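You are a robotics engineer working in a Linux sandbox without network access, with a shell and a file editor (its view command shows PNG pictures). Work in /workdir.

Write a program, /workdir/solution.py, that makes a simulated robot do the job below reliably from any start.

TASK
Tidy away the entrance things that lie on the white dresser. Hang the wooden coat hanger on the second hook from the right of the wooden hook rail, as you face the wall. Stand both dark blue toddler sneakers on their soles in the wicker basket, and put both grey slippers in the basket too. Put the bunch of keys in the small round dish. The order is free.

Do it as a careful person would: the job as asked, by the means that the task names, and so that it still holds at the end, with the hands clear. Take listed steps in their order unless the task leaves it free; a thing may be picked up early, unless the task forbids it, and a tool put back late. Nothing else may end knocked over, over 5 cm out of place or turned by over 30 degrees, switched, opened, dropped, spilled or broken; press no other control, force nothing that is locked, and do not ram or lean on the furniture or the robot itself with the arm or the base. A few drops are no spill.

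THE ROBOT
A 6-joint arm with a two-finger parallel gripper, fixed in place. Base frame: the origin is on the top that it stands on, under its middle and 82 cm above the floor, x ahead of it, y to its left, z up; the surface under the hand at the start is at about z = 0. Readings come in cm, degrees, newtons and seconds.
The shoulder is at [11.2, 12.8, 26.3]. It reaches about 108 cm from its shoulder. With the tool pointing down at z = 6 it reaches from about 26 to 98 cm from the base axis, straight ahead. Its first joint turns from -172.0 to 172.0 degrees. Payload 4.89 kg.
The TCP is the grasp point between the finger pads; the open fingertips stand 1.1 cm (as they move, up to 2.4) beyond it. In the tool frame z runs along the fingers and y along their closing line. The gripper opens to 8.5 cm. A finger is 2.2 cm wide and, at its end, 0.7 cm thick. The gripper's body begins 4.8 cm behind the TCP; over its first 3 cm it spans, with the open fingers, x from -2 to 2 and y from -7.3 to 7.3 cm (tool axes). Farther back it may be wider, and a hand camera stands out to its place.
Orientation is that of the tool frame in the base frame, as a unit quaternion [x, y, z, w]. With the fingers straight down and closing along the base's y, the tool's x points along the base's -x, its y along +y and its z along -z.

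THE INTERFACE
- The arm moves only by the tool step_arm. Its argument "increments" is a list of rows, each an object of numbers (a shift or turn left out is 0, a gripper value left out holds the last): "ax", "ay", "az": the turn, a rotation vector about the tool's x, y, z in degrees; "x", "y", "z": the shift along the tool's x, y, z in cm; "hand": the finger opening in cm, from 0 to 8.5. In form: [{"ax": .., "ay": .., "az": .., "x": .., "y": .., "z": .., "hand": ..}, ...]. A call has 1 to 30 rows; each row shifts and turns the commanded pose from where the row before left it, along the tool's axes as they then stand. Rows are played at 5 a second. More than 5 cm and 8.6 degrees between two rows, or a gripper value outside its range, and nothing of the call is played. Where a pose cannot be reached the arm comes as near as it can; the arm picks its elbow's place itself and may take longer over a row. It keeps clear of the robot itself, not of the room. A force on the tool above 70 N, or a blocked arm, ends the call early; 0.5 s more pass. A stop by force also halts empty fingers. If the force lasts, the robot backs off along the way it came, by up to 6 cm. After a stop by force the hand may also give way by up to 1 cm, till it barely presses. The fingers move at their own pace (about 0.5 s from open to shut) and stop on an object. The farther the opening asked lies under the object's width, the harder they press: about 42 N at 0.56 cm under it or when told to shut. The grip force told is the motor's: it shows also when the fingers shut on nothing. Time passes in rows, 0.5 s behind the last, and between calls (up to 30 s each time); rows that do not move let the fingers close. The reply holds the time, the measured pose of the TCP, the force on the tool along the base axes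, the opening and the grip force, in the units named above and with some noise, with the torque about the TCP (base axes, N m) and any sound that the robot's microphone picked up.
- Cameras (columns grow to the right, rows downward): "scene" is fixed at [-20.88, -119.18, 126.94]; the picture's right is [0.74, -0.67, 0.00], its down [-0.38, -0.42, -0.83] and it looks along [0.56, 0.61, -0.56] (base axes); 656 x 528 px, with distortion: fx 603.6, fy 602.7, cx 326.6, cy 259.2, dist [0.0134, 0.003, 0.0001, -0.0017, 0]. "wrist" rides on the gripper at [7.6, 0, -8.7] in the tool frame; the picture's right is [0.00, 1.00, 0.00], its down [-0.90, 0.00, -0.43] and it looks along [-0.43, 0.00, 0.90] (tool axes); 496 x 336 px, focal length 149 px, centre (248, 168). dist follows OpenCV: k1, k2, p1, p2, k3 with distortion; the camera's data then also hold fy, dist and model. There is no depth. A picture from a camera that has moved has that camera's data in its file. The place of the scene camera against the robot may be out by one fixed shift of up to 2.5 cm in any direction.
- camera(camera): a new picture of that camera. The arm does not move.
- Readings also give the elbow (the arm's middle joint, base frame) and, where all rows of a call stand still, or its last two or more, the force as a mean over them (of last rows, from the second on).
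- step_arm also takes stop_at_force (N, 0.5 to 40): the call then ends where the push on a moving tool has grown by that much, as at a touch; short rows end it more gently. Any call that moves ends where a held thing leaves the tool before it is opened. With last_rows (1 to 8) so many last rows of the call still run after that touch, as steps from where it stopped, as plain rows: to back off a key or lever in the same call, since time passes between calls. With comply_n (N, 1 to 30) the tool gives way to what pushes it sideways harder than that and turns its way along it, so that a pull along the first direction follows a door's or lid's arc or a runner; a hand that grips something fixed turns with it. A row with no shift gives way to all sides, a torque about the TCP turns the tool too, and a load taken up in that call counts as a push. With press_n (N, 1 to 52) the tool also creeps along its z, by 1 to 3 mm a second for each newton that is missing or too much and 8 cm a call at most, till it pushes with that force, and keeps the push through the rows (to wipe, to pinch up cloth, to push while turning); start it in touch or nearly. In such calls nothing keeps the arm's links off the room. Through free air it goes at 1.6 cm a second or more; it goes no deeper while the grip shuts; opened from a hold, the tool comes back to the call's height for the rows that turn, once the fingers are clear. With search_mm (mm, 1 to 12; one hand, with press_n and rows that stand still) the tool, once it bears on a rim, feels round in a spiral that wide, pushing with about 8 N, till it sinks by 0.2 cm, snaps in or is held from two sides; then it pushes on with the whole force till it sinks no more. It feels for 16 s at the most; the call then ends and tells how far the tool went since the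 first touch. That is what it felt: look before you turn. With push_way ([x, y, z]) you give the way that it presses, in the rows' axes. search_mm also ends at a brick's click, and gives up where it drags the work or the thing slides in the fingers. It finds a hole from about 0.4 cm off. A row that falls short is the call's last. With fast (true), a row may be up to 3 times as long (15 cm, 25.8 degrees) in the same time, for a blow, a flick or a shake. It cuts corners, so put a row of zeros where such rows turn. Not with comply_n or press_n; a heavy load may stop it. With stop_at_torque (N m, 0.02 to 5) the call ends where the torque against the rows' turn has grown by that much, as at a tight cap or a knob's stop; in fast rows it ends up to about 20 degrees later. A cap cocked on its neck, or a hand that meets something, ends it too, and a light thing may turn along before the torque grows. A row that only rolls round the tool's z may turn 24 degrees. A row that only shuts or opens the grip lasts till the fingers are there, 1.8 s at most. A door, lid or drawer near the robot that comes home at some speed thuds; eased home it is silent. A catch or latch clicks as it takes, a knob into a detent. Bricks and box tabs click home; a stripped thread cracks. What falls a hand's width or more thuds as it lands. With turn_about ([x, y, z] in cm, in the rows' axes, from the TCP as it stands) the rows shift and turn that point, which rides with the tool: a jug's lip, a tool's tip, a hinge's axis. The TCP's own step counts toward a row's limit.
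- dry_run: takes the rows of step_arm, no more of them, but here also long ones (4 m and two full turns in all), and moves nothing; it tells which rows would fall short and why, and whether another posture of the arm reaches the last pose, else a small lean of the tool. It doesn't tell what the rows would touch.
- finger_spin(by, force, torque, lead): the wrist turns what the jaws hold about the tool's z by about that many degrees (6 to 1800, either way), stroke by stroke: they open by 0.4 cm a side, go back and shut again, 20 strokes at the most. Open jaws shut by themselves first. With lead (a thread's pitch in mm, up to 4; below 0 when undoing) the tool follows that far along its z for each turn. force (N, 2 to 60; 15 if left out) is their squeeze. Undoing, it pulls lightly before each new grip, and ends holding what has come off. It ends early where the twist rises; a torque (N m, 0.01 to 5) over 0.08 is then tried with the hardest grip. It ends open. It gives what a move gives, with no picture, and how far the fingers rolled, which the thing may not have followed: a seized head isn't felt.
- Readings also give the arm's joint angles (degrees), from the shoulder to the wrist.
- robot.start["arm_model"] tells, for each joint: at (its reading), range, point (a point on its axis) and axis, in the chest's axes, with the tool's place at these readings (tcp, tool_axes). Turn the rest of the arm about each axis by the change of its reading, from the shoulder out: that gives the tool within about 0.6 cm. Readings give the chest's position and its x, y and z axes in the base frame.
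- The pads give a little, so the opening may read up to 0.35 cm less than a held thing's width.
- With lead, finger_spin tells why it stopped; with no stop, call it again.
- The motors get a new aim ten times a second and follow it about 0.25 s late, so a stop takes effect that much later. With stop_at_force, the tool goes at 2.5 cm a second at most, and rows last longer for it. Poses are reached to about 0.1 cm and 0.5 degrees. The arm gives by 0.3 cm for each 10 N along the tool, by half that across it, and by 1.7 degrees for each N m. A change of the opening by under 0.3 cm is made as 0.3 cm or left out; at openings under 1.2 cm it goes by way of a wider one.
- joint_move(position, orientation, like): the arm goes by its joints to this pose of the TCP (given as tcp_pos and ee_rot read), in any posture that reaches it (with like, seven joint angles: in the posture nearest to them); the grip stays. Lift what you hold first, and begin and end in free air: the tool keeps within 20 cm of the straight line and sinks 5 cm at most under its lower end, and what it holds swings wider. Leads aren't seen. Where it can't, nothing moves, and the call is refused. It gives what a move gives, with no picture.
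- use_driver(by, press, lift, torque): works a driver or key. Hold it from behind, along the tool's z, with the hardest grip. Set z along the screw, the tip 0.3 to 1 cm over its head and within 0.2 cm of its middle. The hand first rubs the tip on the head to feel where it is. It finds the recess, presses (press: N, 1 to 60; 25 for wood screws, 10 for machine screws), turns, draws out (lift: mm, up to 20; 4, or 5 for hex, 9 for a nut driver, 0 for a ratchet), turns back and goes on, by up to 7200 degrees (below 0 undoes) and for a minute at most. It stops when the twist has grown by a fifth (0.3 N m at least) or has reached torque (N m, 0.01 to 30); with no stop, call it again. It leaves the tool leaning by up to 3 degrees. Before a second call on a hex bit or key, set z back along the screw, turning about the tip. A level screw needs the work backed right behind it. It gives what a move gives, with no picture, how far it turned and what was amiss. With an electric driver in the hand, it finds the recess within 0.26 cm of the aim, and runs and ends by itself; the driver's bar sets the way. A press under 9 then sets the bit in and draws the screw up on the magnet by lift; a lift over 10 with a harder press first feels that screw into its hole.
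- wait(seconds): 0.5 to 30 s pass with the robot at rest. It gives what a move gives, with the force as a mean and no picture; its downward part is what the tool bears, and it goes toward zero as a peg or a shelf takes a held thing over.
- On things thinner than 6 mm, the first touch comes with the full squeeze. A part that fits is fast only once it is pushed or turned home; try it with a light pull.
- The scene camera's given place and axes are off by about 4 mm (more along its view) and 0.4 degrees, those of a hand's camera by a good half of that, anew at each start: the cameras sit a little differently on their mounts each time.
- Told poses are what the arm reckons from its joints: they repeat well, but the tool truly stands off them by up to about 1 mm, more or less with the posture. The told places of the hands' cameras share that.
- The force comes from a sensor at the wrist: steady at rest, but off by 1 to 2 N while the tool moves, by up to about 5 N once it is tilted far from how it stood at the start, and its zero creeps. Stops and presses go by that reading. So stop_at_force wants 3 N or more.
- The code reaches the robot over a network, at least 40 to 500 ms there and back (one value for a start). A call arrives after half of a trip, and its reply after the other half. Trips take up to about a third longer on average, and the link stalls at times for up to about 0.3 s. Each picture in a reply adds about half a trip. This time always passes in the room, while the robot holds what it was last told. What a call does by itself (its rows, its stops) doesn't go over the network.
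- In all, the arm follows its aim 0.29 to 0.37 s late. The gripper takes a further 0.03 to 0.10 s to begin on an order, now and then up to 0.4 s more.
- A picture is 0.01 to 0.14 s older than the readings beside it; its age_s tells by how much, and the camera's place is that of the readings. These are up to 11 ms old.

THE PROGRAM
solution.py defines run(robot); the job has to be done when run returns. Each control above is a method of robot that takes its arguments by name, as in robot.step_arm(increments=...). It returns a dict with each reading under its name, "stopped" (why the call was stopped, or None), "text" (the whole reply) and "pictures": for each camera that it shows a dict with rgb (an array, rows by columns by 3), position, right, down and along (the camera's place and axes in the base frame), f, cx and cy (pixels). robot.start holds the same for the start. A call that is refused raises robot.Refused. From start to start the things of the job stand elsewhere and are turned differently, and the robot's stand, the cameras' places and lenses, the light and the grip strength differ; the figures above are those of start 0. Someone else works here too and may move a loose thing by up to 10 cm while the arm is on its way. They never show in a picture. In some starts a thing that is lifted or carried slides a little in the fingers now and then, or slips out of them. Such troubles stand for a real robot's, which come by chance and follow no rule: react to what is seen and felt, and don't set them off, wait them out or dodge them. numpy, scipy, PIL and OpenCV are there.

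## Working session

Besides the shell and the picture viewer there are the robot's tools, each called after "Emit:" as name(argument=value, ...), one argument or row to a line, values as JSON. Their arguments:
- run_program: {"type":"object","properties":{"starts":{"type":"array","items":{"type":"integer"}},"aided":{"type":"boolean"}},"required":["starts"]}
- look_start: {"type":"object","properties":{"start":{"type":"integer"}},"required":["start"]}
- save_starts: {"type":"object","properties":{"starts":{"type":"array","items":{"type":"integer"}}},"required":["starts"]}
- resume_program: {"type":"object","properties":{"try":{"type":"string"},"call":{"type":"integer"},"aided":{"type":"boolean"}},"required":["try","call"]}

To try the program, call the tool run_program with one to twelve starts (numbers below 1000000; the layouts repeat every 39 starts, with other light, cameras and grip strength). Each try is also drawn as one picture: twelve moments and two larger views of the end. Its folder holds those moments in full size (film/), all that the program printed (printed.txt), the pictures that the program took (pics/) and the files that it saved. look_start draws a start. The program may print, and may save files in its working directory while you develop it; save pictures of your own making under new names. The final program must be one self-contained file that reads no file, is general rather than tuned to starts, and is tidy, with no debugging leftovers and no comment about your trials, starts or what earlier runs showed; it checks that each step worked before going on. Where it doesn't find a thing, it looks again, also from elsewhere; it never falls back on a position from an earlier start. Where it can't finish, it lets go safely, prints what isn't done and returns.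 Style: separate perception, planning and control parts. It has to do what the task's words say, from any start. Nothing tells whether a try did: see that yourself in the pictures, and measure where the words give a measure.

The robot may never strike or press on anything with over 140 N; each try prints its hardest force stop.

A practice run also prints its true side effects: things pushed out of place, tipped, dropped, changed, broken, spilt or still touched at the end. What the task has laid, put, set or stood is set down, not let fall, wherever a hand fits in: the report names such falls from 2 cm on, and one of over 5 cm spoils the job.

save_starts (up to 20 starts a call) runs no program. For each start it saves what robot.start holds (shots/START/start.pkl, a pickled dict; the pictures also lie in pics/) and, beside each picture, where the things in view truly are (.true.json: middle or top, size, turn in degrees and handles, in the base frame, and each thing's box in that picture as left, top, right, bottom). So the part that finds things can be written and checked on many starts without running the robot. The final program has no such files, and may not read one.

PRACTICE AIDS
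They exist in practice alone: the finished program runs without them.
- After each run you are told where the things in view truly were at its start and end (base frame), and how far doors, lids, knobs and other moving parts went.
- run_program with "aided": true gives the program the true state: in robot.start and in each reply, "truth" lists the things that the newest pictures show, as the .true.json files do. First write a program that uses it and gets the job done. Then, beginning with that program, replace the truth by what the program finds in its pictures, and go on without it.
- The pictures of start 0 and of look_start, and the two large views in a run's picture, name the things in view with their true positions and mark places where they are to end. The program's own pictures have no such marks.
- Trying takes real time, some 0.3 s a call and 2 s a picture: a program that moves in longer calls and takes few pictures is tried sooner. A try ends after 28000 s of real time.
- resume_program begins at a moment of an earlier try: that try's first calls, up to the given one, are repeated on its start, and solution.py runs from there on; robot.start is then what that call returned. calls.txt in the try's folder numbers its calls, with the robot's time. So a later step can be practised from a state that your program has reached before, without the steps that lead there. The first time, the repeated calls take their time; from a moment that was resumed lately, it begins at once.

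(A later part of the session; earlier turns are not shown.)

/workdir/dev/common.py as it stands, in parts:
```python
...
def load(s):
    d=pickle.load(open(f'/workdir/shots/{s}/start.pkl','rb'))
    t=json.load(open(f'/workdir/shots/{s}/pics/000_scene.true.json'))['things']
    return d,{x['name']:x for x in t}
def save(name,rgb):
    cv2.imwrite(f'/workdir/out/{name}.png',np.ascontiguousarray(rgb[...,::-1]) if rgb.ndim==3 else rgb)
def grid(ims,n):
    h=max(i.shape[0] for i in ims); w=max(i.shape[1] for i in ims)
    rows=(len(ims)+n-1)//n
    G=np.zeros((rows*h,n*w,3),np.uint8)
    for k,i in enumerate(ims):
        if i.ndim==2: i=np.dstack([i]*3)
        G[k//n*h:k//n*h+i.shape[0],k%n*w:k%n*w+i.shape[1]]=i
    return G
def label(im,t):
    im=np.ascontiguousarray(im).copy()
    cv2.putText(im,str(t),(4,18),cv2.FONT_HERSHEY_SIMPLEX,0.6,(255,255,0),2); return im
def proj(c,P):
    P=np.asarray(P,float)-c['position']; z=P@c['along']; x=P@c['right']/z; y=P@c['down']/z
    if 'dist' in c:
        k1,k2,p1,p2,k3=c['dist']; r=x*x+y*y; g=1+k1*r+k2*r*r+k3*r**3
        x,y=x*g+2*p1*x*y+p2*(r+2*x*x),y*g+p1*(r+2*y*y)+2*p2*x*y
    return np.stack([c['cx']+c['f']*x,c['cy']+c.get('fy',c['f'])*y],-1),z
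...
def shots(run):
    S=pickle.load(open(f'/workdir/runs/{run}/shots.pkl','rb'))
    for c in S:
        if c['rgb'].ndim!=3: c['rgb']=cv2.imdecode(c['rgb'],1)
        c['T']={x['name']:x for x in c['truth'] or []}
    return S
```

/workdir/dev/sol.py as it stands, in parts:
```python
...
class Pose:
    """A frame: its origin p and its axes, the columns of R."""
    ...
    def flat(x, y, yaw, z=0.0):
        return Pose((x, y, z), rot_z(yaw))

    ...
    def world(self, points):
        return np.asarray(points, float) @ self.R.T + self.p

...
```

```bash
cd /workdir/dev; cat common.py shim.py build.sh sheet.py
```

```text
import pickle, json, numpy as np, cv2
def load(s):
    d=pickle.load(open(f'/workdir/shots/{s}/start.pkl','rb'))
    t=json.load(open(f'/workdir/shots/{s}/pics/000_scene.true.json'))['things']
    return d,{x['name']:x for x in t}
def save(name,rgb):
    cv2.imwrite(f'/workdir/out/{name}.png',np.ascontiguousarray(rgb[...,::-1]) if rgb.ndim==3 else rgb)
def grid(ims,n):
    h=max(i.shape[0] for i in ims); w=max(i.shape[1] for i in ims)
    rows=(len(ims)+n-1)//n
    G=np.zeros((rows*h,n*w,3),np.uint8)
    for k,i in enumerate(ims):
        if i.ndim==2: i=np.dstack([i]*3)
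        G[k//n*h:k//n*h+i.shape[0],k%n*w:k%n*w+i.shape[1]]=i
    return G
def label(im,t):
    im=np.ascontiguousarray(im).copy()
    cv2.putText(im,str(t),(4,18),cv2.FONT_HERSHEY_SIMPLEX,0.6,(255,255,0),2); return im
def proj(c,P):
    P=np.asarray(P,float)-c['position']; z=P@c['along']; x=P@c['right']/z; y=P@c['down']/z
    if 'dist' in c:
        k1,k2,p1,p2,k3=c['dist']; r=x*x+y*y; g=1+k1*r+k2*r*r+k3*r**3
        x,y=x*g+2*p1*x*y+p2*(r+2*x*x),y*g+p1*(r+2*y*y)+2*p2*x*y
    return np.stack([c['cx']+c['f']*x,c['cy']+c.get('fy',c['f'])*y],-1),z
def ray(c,u,v):
    d=np.array(c['along'])+np.array(c['right'])*(u-c['cx'])/c['f']+np.array(c['down'])*(v-c['cy'])/c['f']; return d/np.linalg.norm(d)
def tri(obs):
    A=np.zeros((3,3)); b=np.zeros(3)
    for c,u,v in obs:
        d=ray(c,u,v); M=np.eye(3)-np.outer(d,d); A+=M; b+=M@c['position']
    p=np.linalg.solve(A,b); return p,[round(float(np.linalg.norm(np.cross(p-c['position'],ray(c,u,v)))),2) for c,u,v in obs]
def ortho(c,o,a,b,ar,br,res,ticks=None):
    A,B=np.meshgrid(np.arange(ar[0],ar[1],res),np.arange(br[1],br[0],-res))
    uv,z=proj(c,o+A[...,None]*a+B[...,None]*b); uv[z<=0]=-99
    im=cv2.remap(c['rgb'],(uv[...,0]-.5).astype(np.float32),(uv[...,1]-.5).astype(np.float32),cv2.INTER_CUBIC)
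    if ticks:
        ov=im.copy()
        for t in np.arange(np.ceil(ar[0]/ticks)*ticks,ar[1],ticks):
            x=int(round((t-ar[0])/res)); cv2.line(ov,(x,0),(x,im.shape[0]),(0,255,255),1); cv2.putText(im,'%g'%t,(x+2,12),0,.4,(255,255,0),1)
        for t in np.arange(np.ceil(br[0]/ticks)*ticks,br[1],ticks):
            y=int(round((br[1]-t)/res)); cv2.line(ov,(0,y),(im.shape[1],y),(0,255,255),1); cv2.putText(im,'%g'%t,(2,y-2),0,.4,(255,255,0),1)
        im=cv2.addWeighted(im,.8,ov,.2,0)
    return im
import glob
def pics(run,cam='wrist'):
    out=[]
    for f in sorted(glob.glob(f'/workdir/runs/{run}/pics/*_{cam}.json')):
        c={k:(np.array(v) if isinstance(v,list) else v) for k,v in json.load(open(f)).items()}
        c['rgb']=cv2.imread(f[:-5]+'.png')[...,::-1].copy(); c['file']=f; out.append(c)
    return out
gam=lambda im,g=.6:(255*(im/255.)**g).astype(np.uint8)
def shots(run):
    S=pickle.load(open(f'/workdir/runs/{run}/shots.pkl','rb'))
    for c in S:
        if c['rgb'].ndim!=3: c['rgb']=cv2.imdecode(c['rgb'],1)
        c['T']={x['name']:x for x in c['truth'] or []}
    return S

# ---------------- practice only ----------------
import pickle as _pickle
_SHOTS=[]; _TRUTH={}
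class _Spy:
    def __init__(s,r): s.r=r; s.start=r.start; s.Refused=r.Refused; s.n=0; s._keep(r.start,'start')
    def _keep(s,r,tag):
        s.last=r
        for x in r.get('truth') or []: _TRUTH[x['name']]=x
        for cam,c in r['pictures'].items():
            c=dict(c); c.update(cam=cam,tag=tag,truth=r.get('truth'),tcp=r.get('tcp_pos'),quat=r.get('ee_rot'),width=r.get('gripper_width'),call=s.n); _SHOTS.append(c)
    def __getattr__(s,name):
        f=getattr(s.r,name)
        def g(**k):
            import sys
            s.n+=1; r=f(**k)
            fr=sys._getframe(1); names=[]
            while fr is not None and len(names)<6: names.append(fr.f_code.co_name); fr=fr.f_back
            s._keep(r,'%d %s'%(s.n,_TAG[0] or '<'.join(names[1:4])))
            if r['stopped'] and 'as much as was asked' not in r['stopped']: print('  [%d] STOP'%s.n,r['stopped'][:110],names[2:5])
            for l in r['text'].split('\n'):
                if 'sound' in l or 'heard' in l or 'short' in l: print('  [%d]'%s.n,l[:150])
            return r
        return g
_TAG=['']
def _dump():
    for c in _SHOTS: c['rgb']=cv2.imencode('.png',c['rgb'])[1]
    _pickle.dump(_SHOTS,open('shots.pkl','wb'))
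_run=run
def run(robot):
    try: _run(_Spy(robot))
    finally: _dump()
#!/bin/sh
cd /workdir/dev
if [ "$1" = final ]; then cat src/*.py > ../solution.py
elif [ "$1" = debug ]; then cat src/*.py shim.py > ../solution.py
else cat $(ls src/*.py | grep -v 60_) $1 shim.py > ../solution.py; fi
cat $(ls src/*.py) > sol.py
python3 -c "import ast;ast.parse(open('/workdir/solution.py').read())"
import sys
from common import *
S=shots(sys.argv[1])
sel=sys.argv[2] if len(sys.argv)>2 else ':'
S=[c for c in S if c['cam']=='wrist']
if ',' in sel or sel.isdigit(): S=[c for c in S if c['call'] in eval('['+sel+']')]
elif '-' in sel and ':' not in sel: a,b=map(int,sel.split('-')); S=[c for c in S if a<=c['call']<=b]
else: S=eval('S['+sel+']')
k=float(sys.argv[3]) if len(sys.argv)>3 else 1
ims=[label(cv2.resize(gam(c['rgb'],.8),None,fx=k,fy=k,interpolation=cv2.INTER_AREA),c['tag'][:int(40*k)]) for c in S]
save('a',grid(ims,min(len(ims),int(4.01/k))))
```

```bash
cd /workdir/dev; cat e5.py | head -150; python3 sheet.py 007_start1 : 0.5; python3 -c "
from common import *
S=shots('007_start1')
for c in S: print(c['cam'],c['call'],c['tag'],np.round(c['position'],1))
print(S[1].keys()); print(S[1]['T'])
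"
```

```text
def true_pose(name):
    x=_TRUTH[name]; p=x.get('centre',x.get('top')); return Pose.flat(p[0],p[1],x['yaw'])
def brief(name):
    x=_TRUTH[name]; return x['centre'],x['yaw'],'tilt',x['tilt'],x['foot_top_z']
def run(robot):
    a=Arm(robot)
    def snap(tag,cam='wrist'): _TAG[0]=tag; a.picture(cam); _TAG[0]=''
    for r in (-70,70):
        q=a.joints.copy(); q[5]=robot.start['joint angles'][6]+r; p=tool_at(q); a.along([a.joints,q],p); snap('roll')
    basket=true_pose('basket'); wall=basket@Pose((-6.75,19.9,0))
    T=travel_obstacles(wall,basket)
    def go(goal,opening=None,load=None,step=4.):
        r=plan_route(a.joints,joints_for(goal),T,max(a.opening,opening or 0),load)
        if r is None: print('NO ROUTE',a.joints,joints_for(goal),T.clearance(a.joints,a.opening,load),T.clearance(joints_for(goal),a.opening,load)); raise SystemExit
        return a.along(r,goal,step,opening)
    def look(target,toward,dist,tag,wide=None):
        p=plan_look(target,toward,dist,T,a.joints,8.5,wide=wide); go(p,8.5); snap(tag)
    X=wall.R[:,0]
    look(wall.world((0,-2,65)),wall.R@(0,1,-.25),38,'rail',X); look(wall.world((14,-2,65)),wall.R@(0.5,1,-.1),28,'rail',X)
    for u in (-15,15,45): look(wall.world((u,-48,0)),-UP,45,'survey',X)
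    look(true_pose('key dish').p,-UP,24,'dish')
    O=Obstacles(wall_boxes(wall)+basket_walls(basket))
    N='bunch of keys'
    look(true_pose(N).p,-UP,20,'keys')
    for trial in range(3):
      for tries in range(3):
        k=true_pose(N); rad=bearing(k.p-SHOULDER); g=None
        for pitch in range(0,56,5):
            for dy in ([-15,-10,-20,0,-30],[-50,-40,-30,-20,-10],[30,25,20,10])[trial]:
                rel=wrap(rad+dy-k.yaw)
                pts=KEYS.balls[:,:2]@heading(rel+90)[:2]
                c=k.world((-.6,0,0)); c=c+heading(rad+dy+90)*((pts.max()+pts.min())/2+.6*heading(rel+90)[0])
                gg=flat_grasp(c,rad+dy,pitch,8.4,5.5)
                if O.clearance_along([gg.hover,gg.tool],8.4)>.5: g=gg;break
            if g: break
        if g is None: print('no grasp'); break
        go(g.hover,8.4); snap('hover keys'); m=true_pose(N).gap(k)[0]
        if m<.3: a.straight(g.tool.back(3)); snap('low keys'); m=true_pose(N).gap(k)[0]
        else: print('moved at hover',m); continue
        if m>.3: print('moved at low',m); a.straight(g.hover); continue
        ok=a.straight(g.tool.moved(-1.6*UP),.6,touch=4); 
        z=a.pose.world((0,0,fingertip(8.4)))[2]-1.1*sin(pitch); snap('down keys')
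        m=true_pose(N).gap(k)[0]
        if m>.3: print('moved at down',m); a.straight(g.hover); continue
        a.straight(g.tool.moved(UP*(z+.05))); a.fingers(0); snap('shut keys')
        print('r %.0f pitch %d rel %.0f touch z %.2f w %.2f F'%(apart(k.p,SHOULDER),pitch,rel,z,a.opening),a.force,brief(N),'from',k.p.round(1),round(k.yaw))
        here=a.aim
        a.straight(g.hover); robot.wait(seconds=4); snap('lift keys'); print('   lift',a.opening,brief(N))
        a.straight(here.moved(.1*UP)); a.fingers(8.4); a.straight(g.hover); snap('hover keys')
        break
    N='left kids slipper'
    for tries in range(3):
        s=true_pose(N); g=plan_shoe_grasp(SLIPPER,s,O); go(g.hover,g.opening); snap('hover '+N)
        if true_pose(N).gap(s)[0]>.3: print('slipper moved at hover'); continue
        a.straight(g.tool.back(5)); snap('low '+N)
        if true_pose(N).gap(s)[0]>.3: print('slipper moved at low'); a.straight(g.hover); continue
        a.straight(g.tool,1,touch=5); snap('down '+N)
        if true_pose(N).gap(s)[0]>.3: print('slipper moved at down'); a.straight(g.hover); continue
        out=[]
        for w in (4.6,4.2,3.8,3.4,3.0,2.6): a.fingers(w); out.append((w,a.opening,a.squeeze))
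        print(out); a.fingers(6); a.straight(g.hover); break
scene 0 start [-29.4 -74.7  68.8]
wrist 0 start [ 18.9 -28.5  82.5]
wrist 2 2 roll [ 23.9 -35.6  82.5]
wrist 4 4 roll [ 23.9 -21.3  82.5]
wrist 6 6 rail [ 57.6 -20.7  74.3]
wrist 8 8 rail [ 64.3 -10.5  67.6]
wrist 10 10 survey [ 40.6 -16.6  42. ]
wrist 12 12 survey [ 61.8 -37.7  42. ]
wrist 14 14 survey [ 77.9 -53.8  41.4]
wrist 16 16 hover left kids slipper [ 68.8 -45.6  24.6]
wrist 20 20 shut [ 68.9 -45.6  11.8]
wrist 23 23 lift left kids slipper [ 69.  -45.6  29.6]
wrist 26 26 over left kids slipper [73.5 -2.4 28.2]
wrist 28 28 set [73.7 -2.5 12.7]
wrist 32 32 done left kids slipper [74.  -2.6 22.2]
wrist 34 34 hover right kids slipper [ 61.5 -54.1  24.7]
wrist 38 38 shut [ 61.4 -54.1  11.9]
wrist 41 41 lift right kids slipper [ 61.4 -54.   29.7]
wrist 43 43 over right kids slipper [ 85.4 -14.2  28.3]
wrist 45 45 set [ 85.4 -14.3  12.7]
wrist 49 49 done right kids slipper [ 85.3 -14.2  28.2]
wrist 51 51 hover left toddler sneaker [ 50.4 -19.4  25.7]
wrist 55 55 shut [ 50.3 -19.5  14.5]
wrist 58 58 lift left toddler sneaker [ 50.5 -19.4  30.8]
wrist 61 61 hover right toddler sneaker [ 39.5 -33.4  25.7]
wrist 65 65 shut [ 39.5 -33.4  12.8]
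wrist 68 68 lift right toddler sneaker [ 39.5 -33.4  30.8]
wrist 70 70 over right toddler sneaker [80.8 -9.7 29.1]
wrist 72 72 set [80.9 -9.6 13.6]
wrist 76 76 done right toddler sneaker [80.8 -9.7 29.1]
wrist 78 78 basket [ 75.6 -12.1  32.1]
wrist 80 80 dish [ 79.7 -67.8  23.6]
wrist 82 82 hanger [100.  -33.6  29.6]
wrist 84 84 keys [ 89.  -43.7  19.8]
dict_keys(['position', 'right', 'down', 'along', 'f', 'cx', 'cy', 'age_s', 'rgb', 'cam', 'tag', 'truth', 'tcp', 'quat', 'width', 'call', 'T'])
{'wooden hanger': {'name': 'wooden hanger', 'centre': [105.2, -33.5, 0.7], 'size': [36.1, 23.2, 1.4], 'yaw': -45.0, 'tilt': 0, 'foot_top_z': [0.0, 1.4]}, 'fourth hook rail hook': {'name': 'fourth hook rail hook', 'top': [90.8, -6.8, 66.8], 'size': [0.8, 1.5], 'yaw': -45.0}, 'right toddler sneaker': {'name': 'right toddler sneaker', 'centre': [35.9, -29.4, 3.6], 'size': [14.8, 6.5, 7.2], 'yaw': -59.0, 'tilt': 0, 'foot_top_z': [0.0, 7.2]}, 'basket': {'name': 'basket', 'top': [75.7, -12.0, 0.8], 'size': [30.2, 19.2], 'yaw': -45.0}, 'left toddler sneaker': {'name': 'left toddler sneaker', 'centre': [53.4, -23.7, 3.6], 'size': [14.8, 6.5, 7.2], 'yaw': 125.0, 'tilt': 0, 'foot_top_z': [0.0, 7.2]}, 'left kids slipper': {'name': 'left kids slipper', 'centre': [66.4, -40.8, 2.3], 'size': [15.2, 5.6, 4.5], 'yaw': -63.0, 'tilt': 0, 'foot_top_z': [0.0, 4.5]}, 'right kids slipper': {'name': 'right kids slipper', 'centre': [60.1, -59.1, 2.2], 'size': [15.2, 5.6, 4.3], 'yaw': 76.0, 'tilt': 0, 'foot_top_z': [0.0, 4.3]}, 'bunch of keys': {'name': 'bunch of keys', 'centre': [85.6, -43.6, 0.3], 'size': [7.0, 6.4, 0.7], 'yaw': -30.0, 'tilt': 0, 'foot_top_z': [0.0, 0.7]}, 'key dish': {'name': 'key dish', 'top': [82.7, -70.6, 0.8], 'size': [5.5, 5.5], 'yaw': 139.0}}
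```

View /workdir/out/a.png

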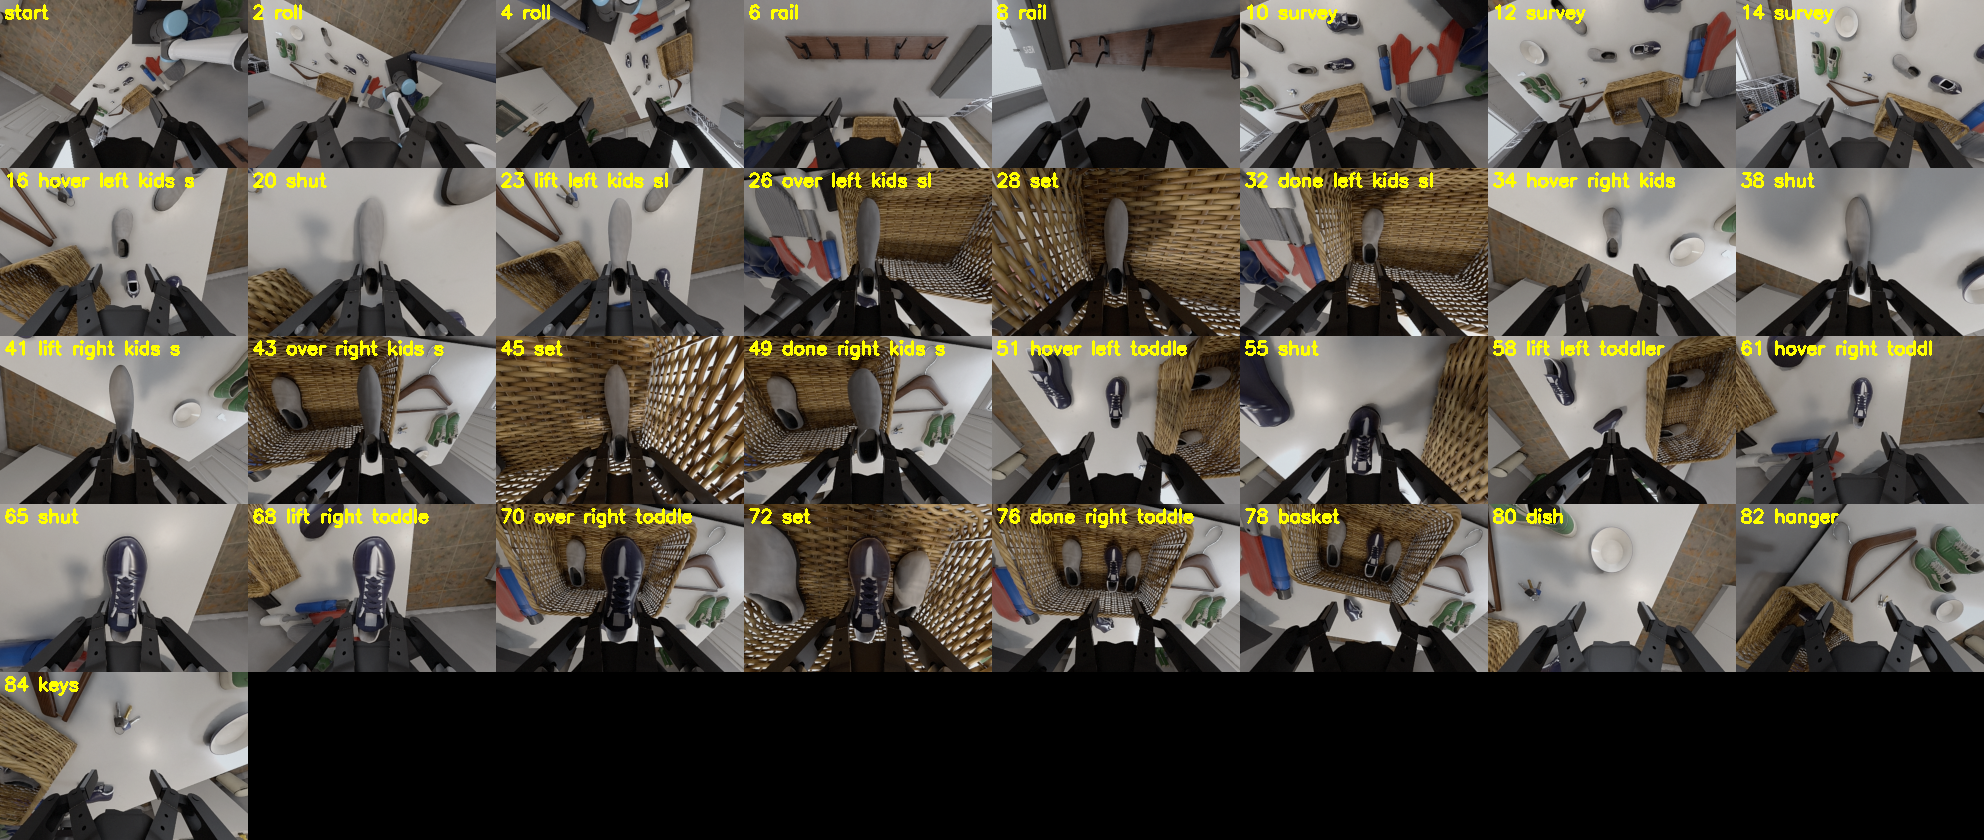

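```bash
cd /workdir/dev; cat > t1.py <<'E'
from common import *
runs=['007_start0','007_start1','007_start3','008_start2','008_start7','008_start17','008_start19','008_start26','008_start34']
ims=[]
for r in runs:
    S=[c for c in shots(r) if 'survey' in c['tag']]
    ims.append(label(S[1]['rgb'][:250],r))
save('a',grid(ims,3))
ims=[]
for r in runs:
    S=[c for c in shots(r) if 'hover' in c['tag'] and 'slipper' in c['tag']]
    if not S: continue
    c=S[0]; uv,_=proj(c,c['T']['left kids slipper']['centre']); u,v=uv.astype(int)
    ims.append(label(cv2.resize(c['rgb'][max(v-70,0):v+70,u-45:u+45],None,fx=4,fy=4,interpolation=cv2.INTER_CUBIC),r))
save('b',grid(ims,5))
E
python3 t1.py
```

```text
(no output)
```

View /workdir/out/a.png

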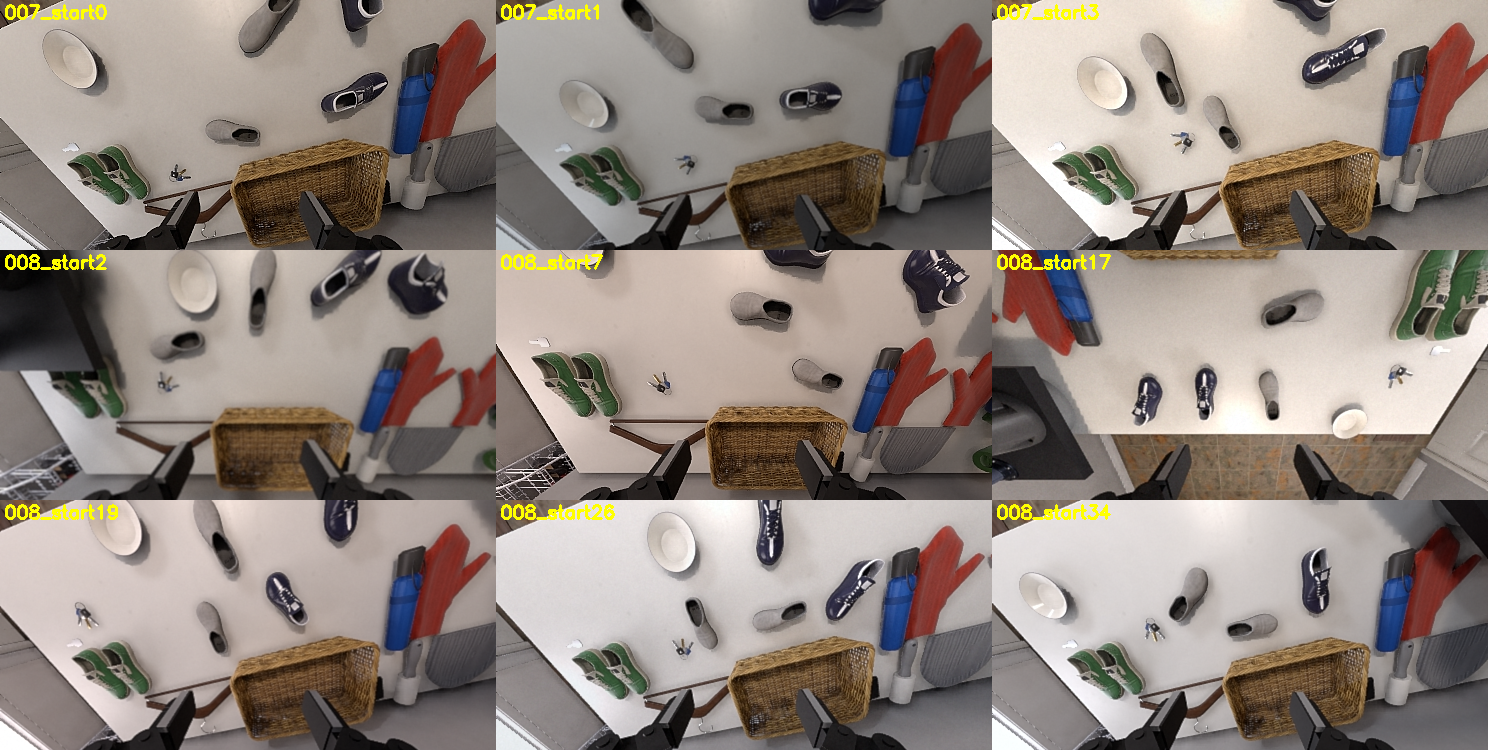

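View /workdir/out/b.png

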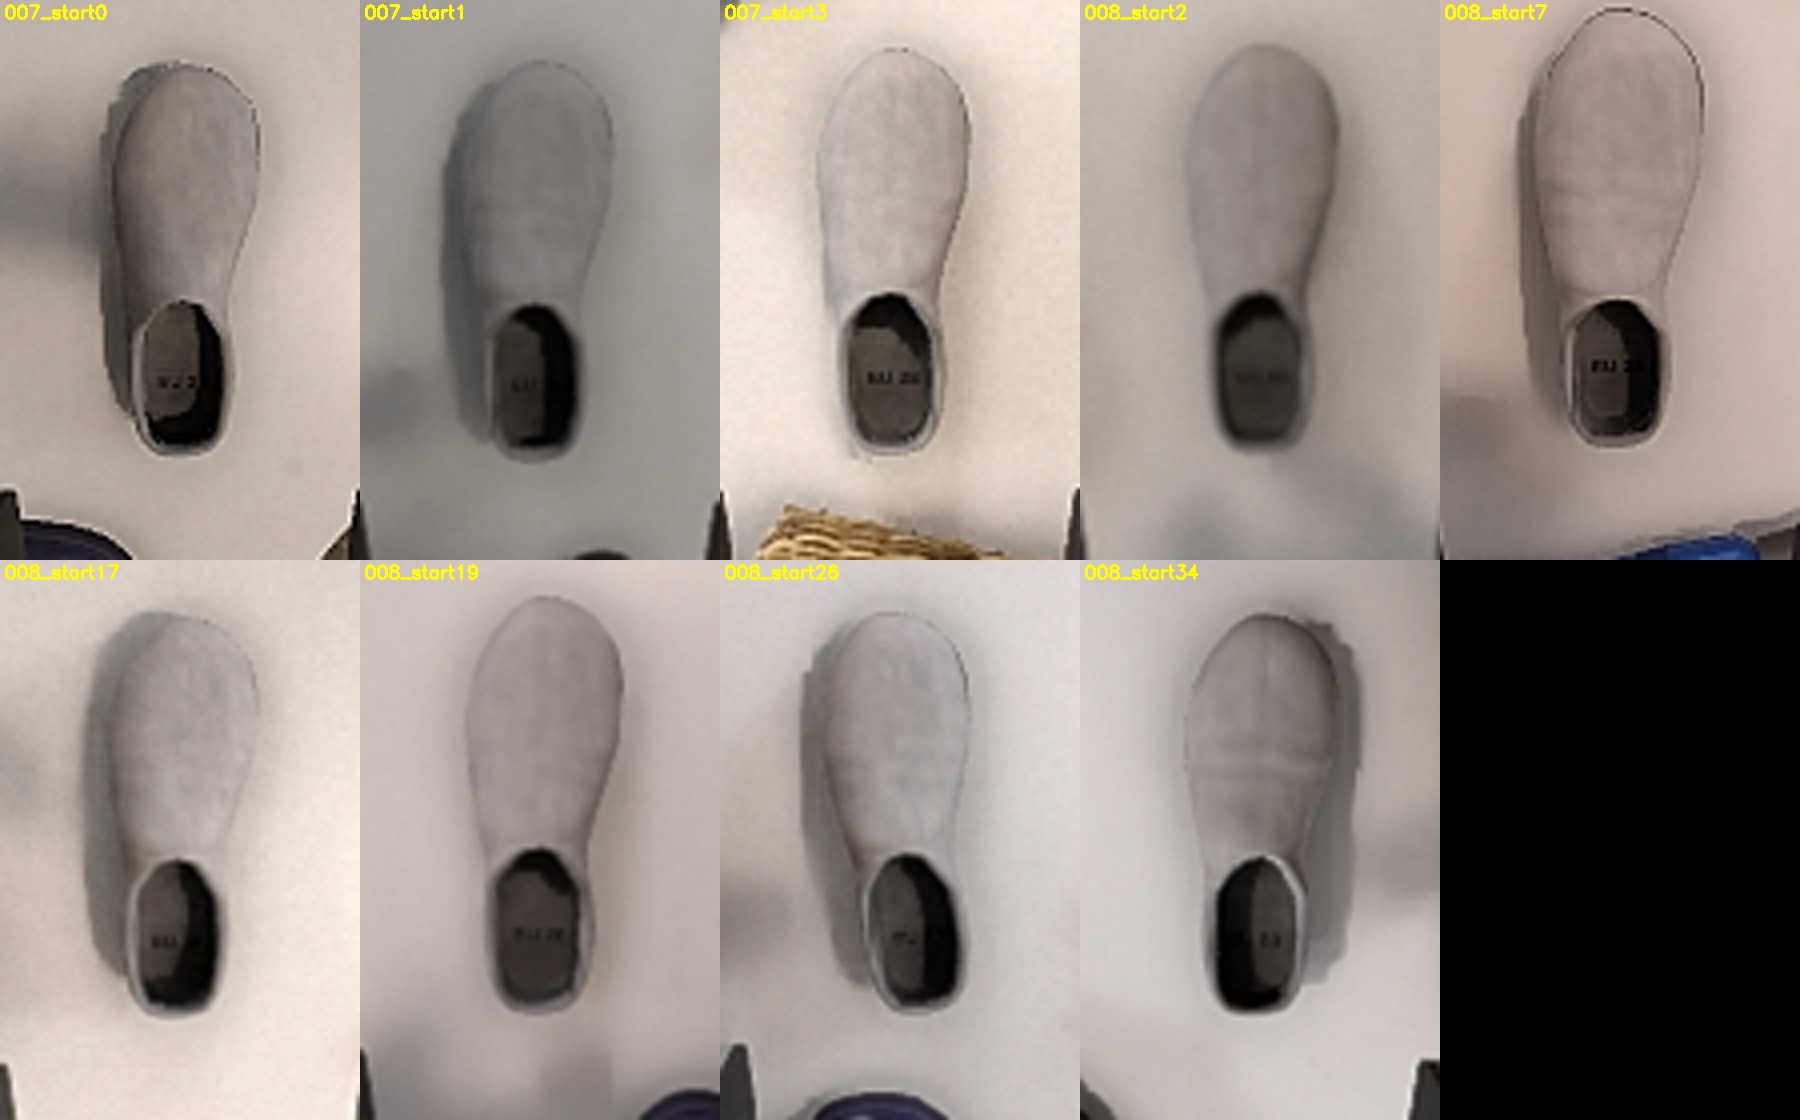

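```bash
cd /workdir/dev; cat > t2.py <<'E'
from common import *
print({(tuple(sorted(load(s)[0]['pictures']['wrist'].keys())),load(s)[0]['pictures']['wrist']['rgb'].shape) for s in range(39)})
print(sorted({round(load(s)[0]['pictures']['wrist']['f'],1) for s in range(39)}))
import sol
runs=['007_start0','007_start1','007_start3','008_start2','008_start7','008_start17','008_start19','008_start26','008_start34']
def tp(T,n):
    x=T[n]; p=x.get('centre',x.get('top')); return sol.Pose.flat(p[0],p[1],x['yaw'])
def g(x0,x1,y,z): return np.array([[a,b,z] for a in np.linspace(x0,x1,6) for b in np.linspace(-y,y,5)])
P={'navy':('left toddler sneaker',g(2,5,1.8,2.8)),'grey':('left kids slipper',g(1.5,5.5,1.3,2.5)),'hole':('left kids slipper',g(-5.5,-1.5,.7,3.4)),
'wicker':('basket',g(-12,12,7,8)),'dish':('key dish',g(-2.5,2.5,2.5,1.5)),'wood':('wooden hanger',np.array([[s*a,.7-.62*(a-2),1.3] for a in range(2,16) for s in(-1,1)])),'dresser':('key dish',g(-10,-8,3,0))}
for r in runs:
    S=[c for c in shots(r) if c['cam']=='wrist']
    casts=[]
    for c in S[:12]:
        im=c['rgb'][:190].reshape(-1,3).astype(float)+8; L=im.mean(1); ch=np.log(im[:,[0,2]]/im[:,[1]]); b=L>np.median(L)
        m=np.zeros(2)
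        for rad in (.25,.15,.08,.05): m=np.median(ch[b&(np.abs(ch-m).max(1)<rad)],0)
        casts.append(m); c['cast']=m; c['white']=np.percentile(L[np.abs(ch-m).max(1)<.06],75)
    print(r,'cast',np.mean(casts,0).round(3),np.std(casts,0).round(3),'white',[int(c['white']) for c in S[:9]])
    out=''
    for k,(n,pts) in P.items():
        v=[]
        for c in S[5:8]:
            if n not in c['T']: continue
            uv,z=proj(c,tp(c['T'],n).world(pts)); ok=(uv[:,0]>0)&(uv[:,0]<495)&(uv[:,1]>0)&(uv[:,1]<(185))&(z>0)
            px=c['rgb'][uv[ok,1].astype(int),uv[ok,0].astype(int)].astype(float)+8
            v+=list(np.c_[px.mean(1)/c['white'],np.log(px[:,[0,2]]/px[:,[1]])-c['cast']])
        if v: out+=' %s %.2f %.2f %.2f |'%(k,*np.median(v,0))
    c=S[3]; h=tp(c['T'],'fourth hook rail hook'); uv,z=proj(c,h.world([[a,3.8,z] for a in (-35,-20,-7,7) for z in (62,65,68)]))
    px=c['rgb'][uv[:,1].astype(int).clip(0,335),uv[:,0].astype(int).clip(0,495)].astype(float)+8
    print('  ',out,'rail %.2f %.2f %.2f'%tuple(np.median(np.c_[px.mean(1)/c['white'],np.log(px[:,[0,2]]/px[:,[1]])-c['cast']],0)))
E
python3 t2.py
```

```text
{(('age_s', 'along', 'cx', 'cy', 'down', 'f', 'position', 'rgb', 'right'), (336, 496, 3))}
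[148.9]
007_start0 cast [ 0.062 -0.05 ] [0.003 0.008] white [151, 178, 139, 140, 140, 196, 187, 197, 196]
    navy 0.32 0.01 0.23 | grey 0.72 0.01 0.00 | hole 0.10 0.03 -0.03 | wicker 0.22 0.32 -0.53 | dish 1.01 0.01 -0.02 | wood 0.26 0.34 -0.32 | dresser 0.95 -0.00 0.00 | rail 0.51 0.28 -0.19
007_start1 cast [ 0.025 -0.023] [0.003 0.007] white [159, 161, 125, 127, 106, 169, 168, 178, 171]
    navy 0.27 0.04 0.13 | grey 0.73 0.01 0.01 | hole 0.10 0.03 -0.04 | wicker 0.30 0.25 -0.41 | dish 1.01 0.01 -0.01 | wood 0.28 0.35 -0.25 | dresser 1.00 -0.01 0.01 | rail 0.52 0.30 -0.16
007_start3 cast [ 0.052 -0.052] [0.004 0.009] white [199, 214, 203, 151, 173, 221, 232, 221, 239]
    navy 0.27 0.02 0.24 | grey 0.72 0.02 0.00 | hole 0.21 0.04 -0.05 | wicker 0.32 0.25 -0.38 | dish 1.02 0.01 -0.01 | wood 0.30 0.34 -0.26 | dresser 0.97 0.00 -0.00 | rail 0.52 0.25 -0.15
008_start2 cast [ 0.051 -0.037] [0.008 0.015] white [138, 133, 167, 126, 134, 166, 180, 161, 190]
    navy 0.29 0.01 0.16 | grey 0.79 0.01 0.00 | hole 0.25 0.02 -0.02 | wicker 0.28 0.28 -0.43 | dish 1.08 0.01 -0.02 | wood 0.31 0.29 -0.29 | dresser 1.04 -0.00 -0.00 | rail 0.42 0.32 -0.18
008_start7 cast [ 0.088 -0.049] [0.004 0.011] white [158, 180, 155, 150, 142, 203, 196, 213, 210]
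    navy 0.25 0.05 0.17 | grey 0.70 0.02 -0.00 | hole 0.23 0.05 -0.03 | wicker 0.23 0.27 -0.36 | dish 1.00 0.01 -0.01 | wood 0.26 0.35 -0.26 | dresser 0.98 0.00 -0.00 | rail 0.50 0.29 -0.17
008_start17 cast [ 0.048 -0.035] [0.007 0.01 ] white [138, 197, 159, 150, 154, 224, 224, 219, 204]
    navy 0.29 0.01 0.21 | grey 0.69 0.01 0.01 | hole 0.25 0.04 -0.03 | dish 1.12 -0.00 -0.02 | rail 0.55 0.26 -0.14
008_start19 cast [ 0.065 -0.015] [0.004 0.011] white [173, 181, 204, 133, 137, 200, 210, 175, 192]
    navy 0.33 0.01 0.21 | grey 0.74 0.01 0.00 | hole 0.21 0.03 -0.02 | wicker 0.25 0.28 -0.39 | dish 1.03 0.01 -0.02 | wood 0.20 0.47 -0.32 | dresser 1.01 -0.00 0.00 | rail 0.46 0.31 -0.19
008_start26 cast [0.025 0.001] [0.005 0.012] white [206, 200, 197, 158, 160, 215, 225, 233, 204]
    navy 0.28 0.02 0.28 | grey 0.70 0.02 0.00 | hole 0.23 0.04 -0.01 | wicker 0.31 0.26 -0.42 | dish 1.00 0.01 -0.02 | wood 0.29 0.33 -0.23 | dresser 0.91 0.01 -0.01 | rail 0.51 0.26 -0.14
008_start34 cast [0.026 0.001] [0.003 0.009] white [223, 224, 179, 160, 171, 215, 225, 219, 228]
    navy 0.47 -0.01 0.14 | grey 0.61 0.03 -0.01 | hole 0.24 0.04 -0.02 | wicker 0.26 0.27 -0.39 | dish 1.00 0.01 -0.02 | wood 0.22 0.45 -0.34 | dresser 0.98 -0.01 0.01 | rail 0.52 0.29 -0.14
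```

```bash
cd /workdir/dev; cat > t1.py <<'E'
from common import *
runs=['007_start0','007_start1','007_start3','008_start2','008_start7','008_start17','008_start19','008_start26','008_start34']
ims=[]
for r in runs[:8]:
    S=[c for c in shots(r) if 'rail' in c['tag']]
    ims.append(label(S[0]['rgb'][:200],r)); ims.append(S[1]['rgb'][:200])
save('a',grid(ims,4))
E
python3 t1.py
```

```text
(no output)
```

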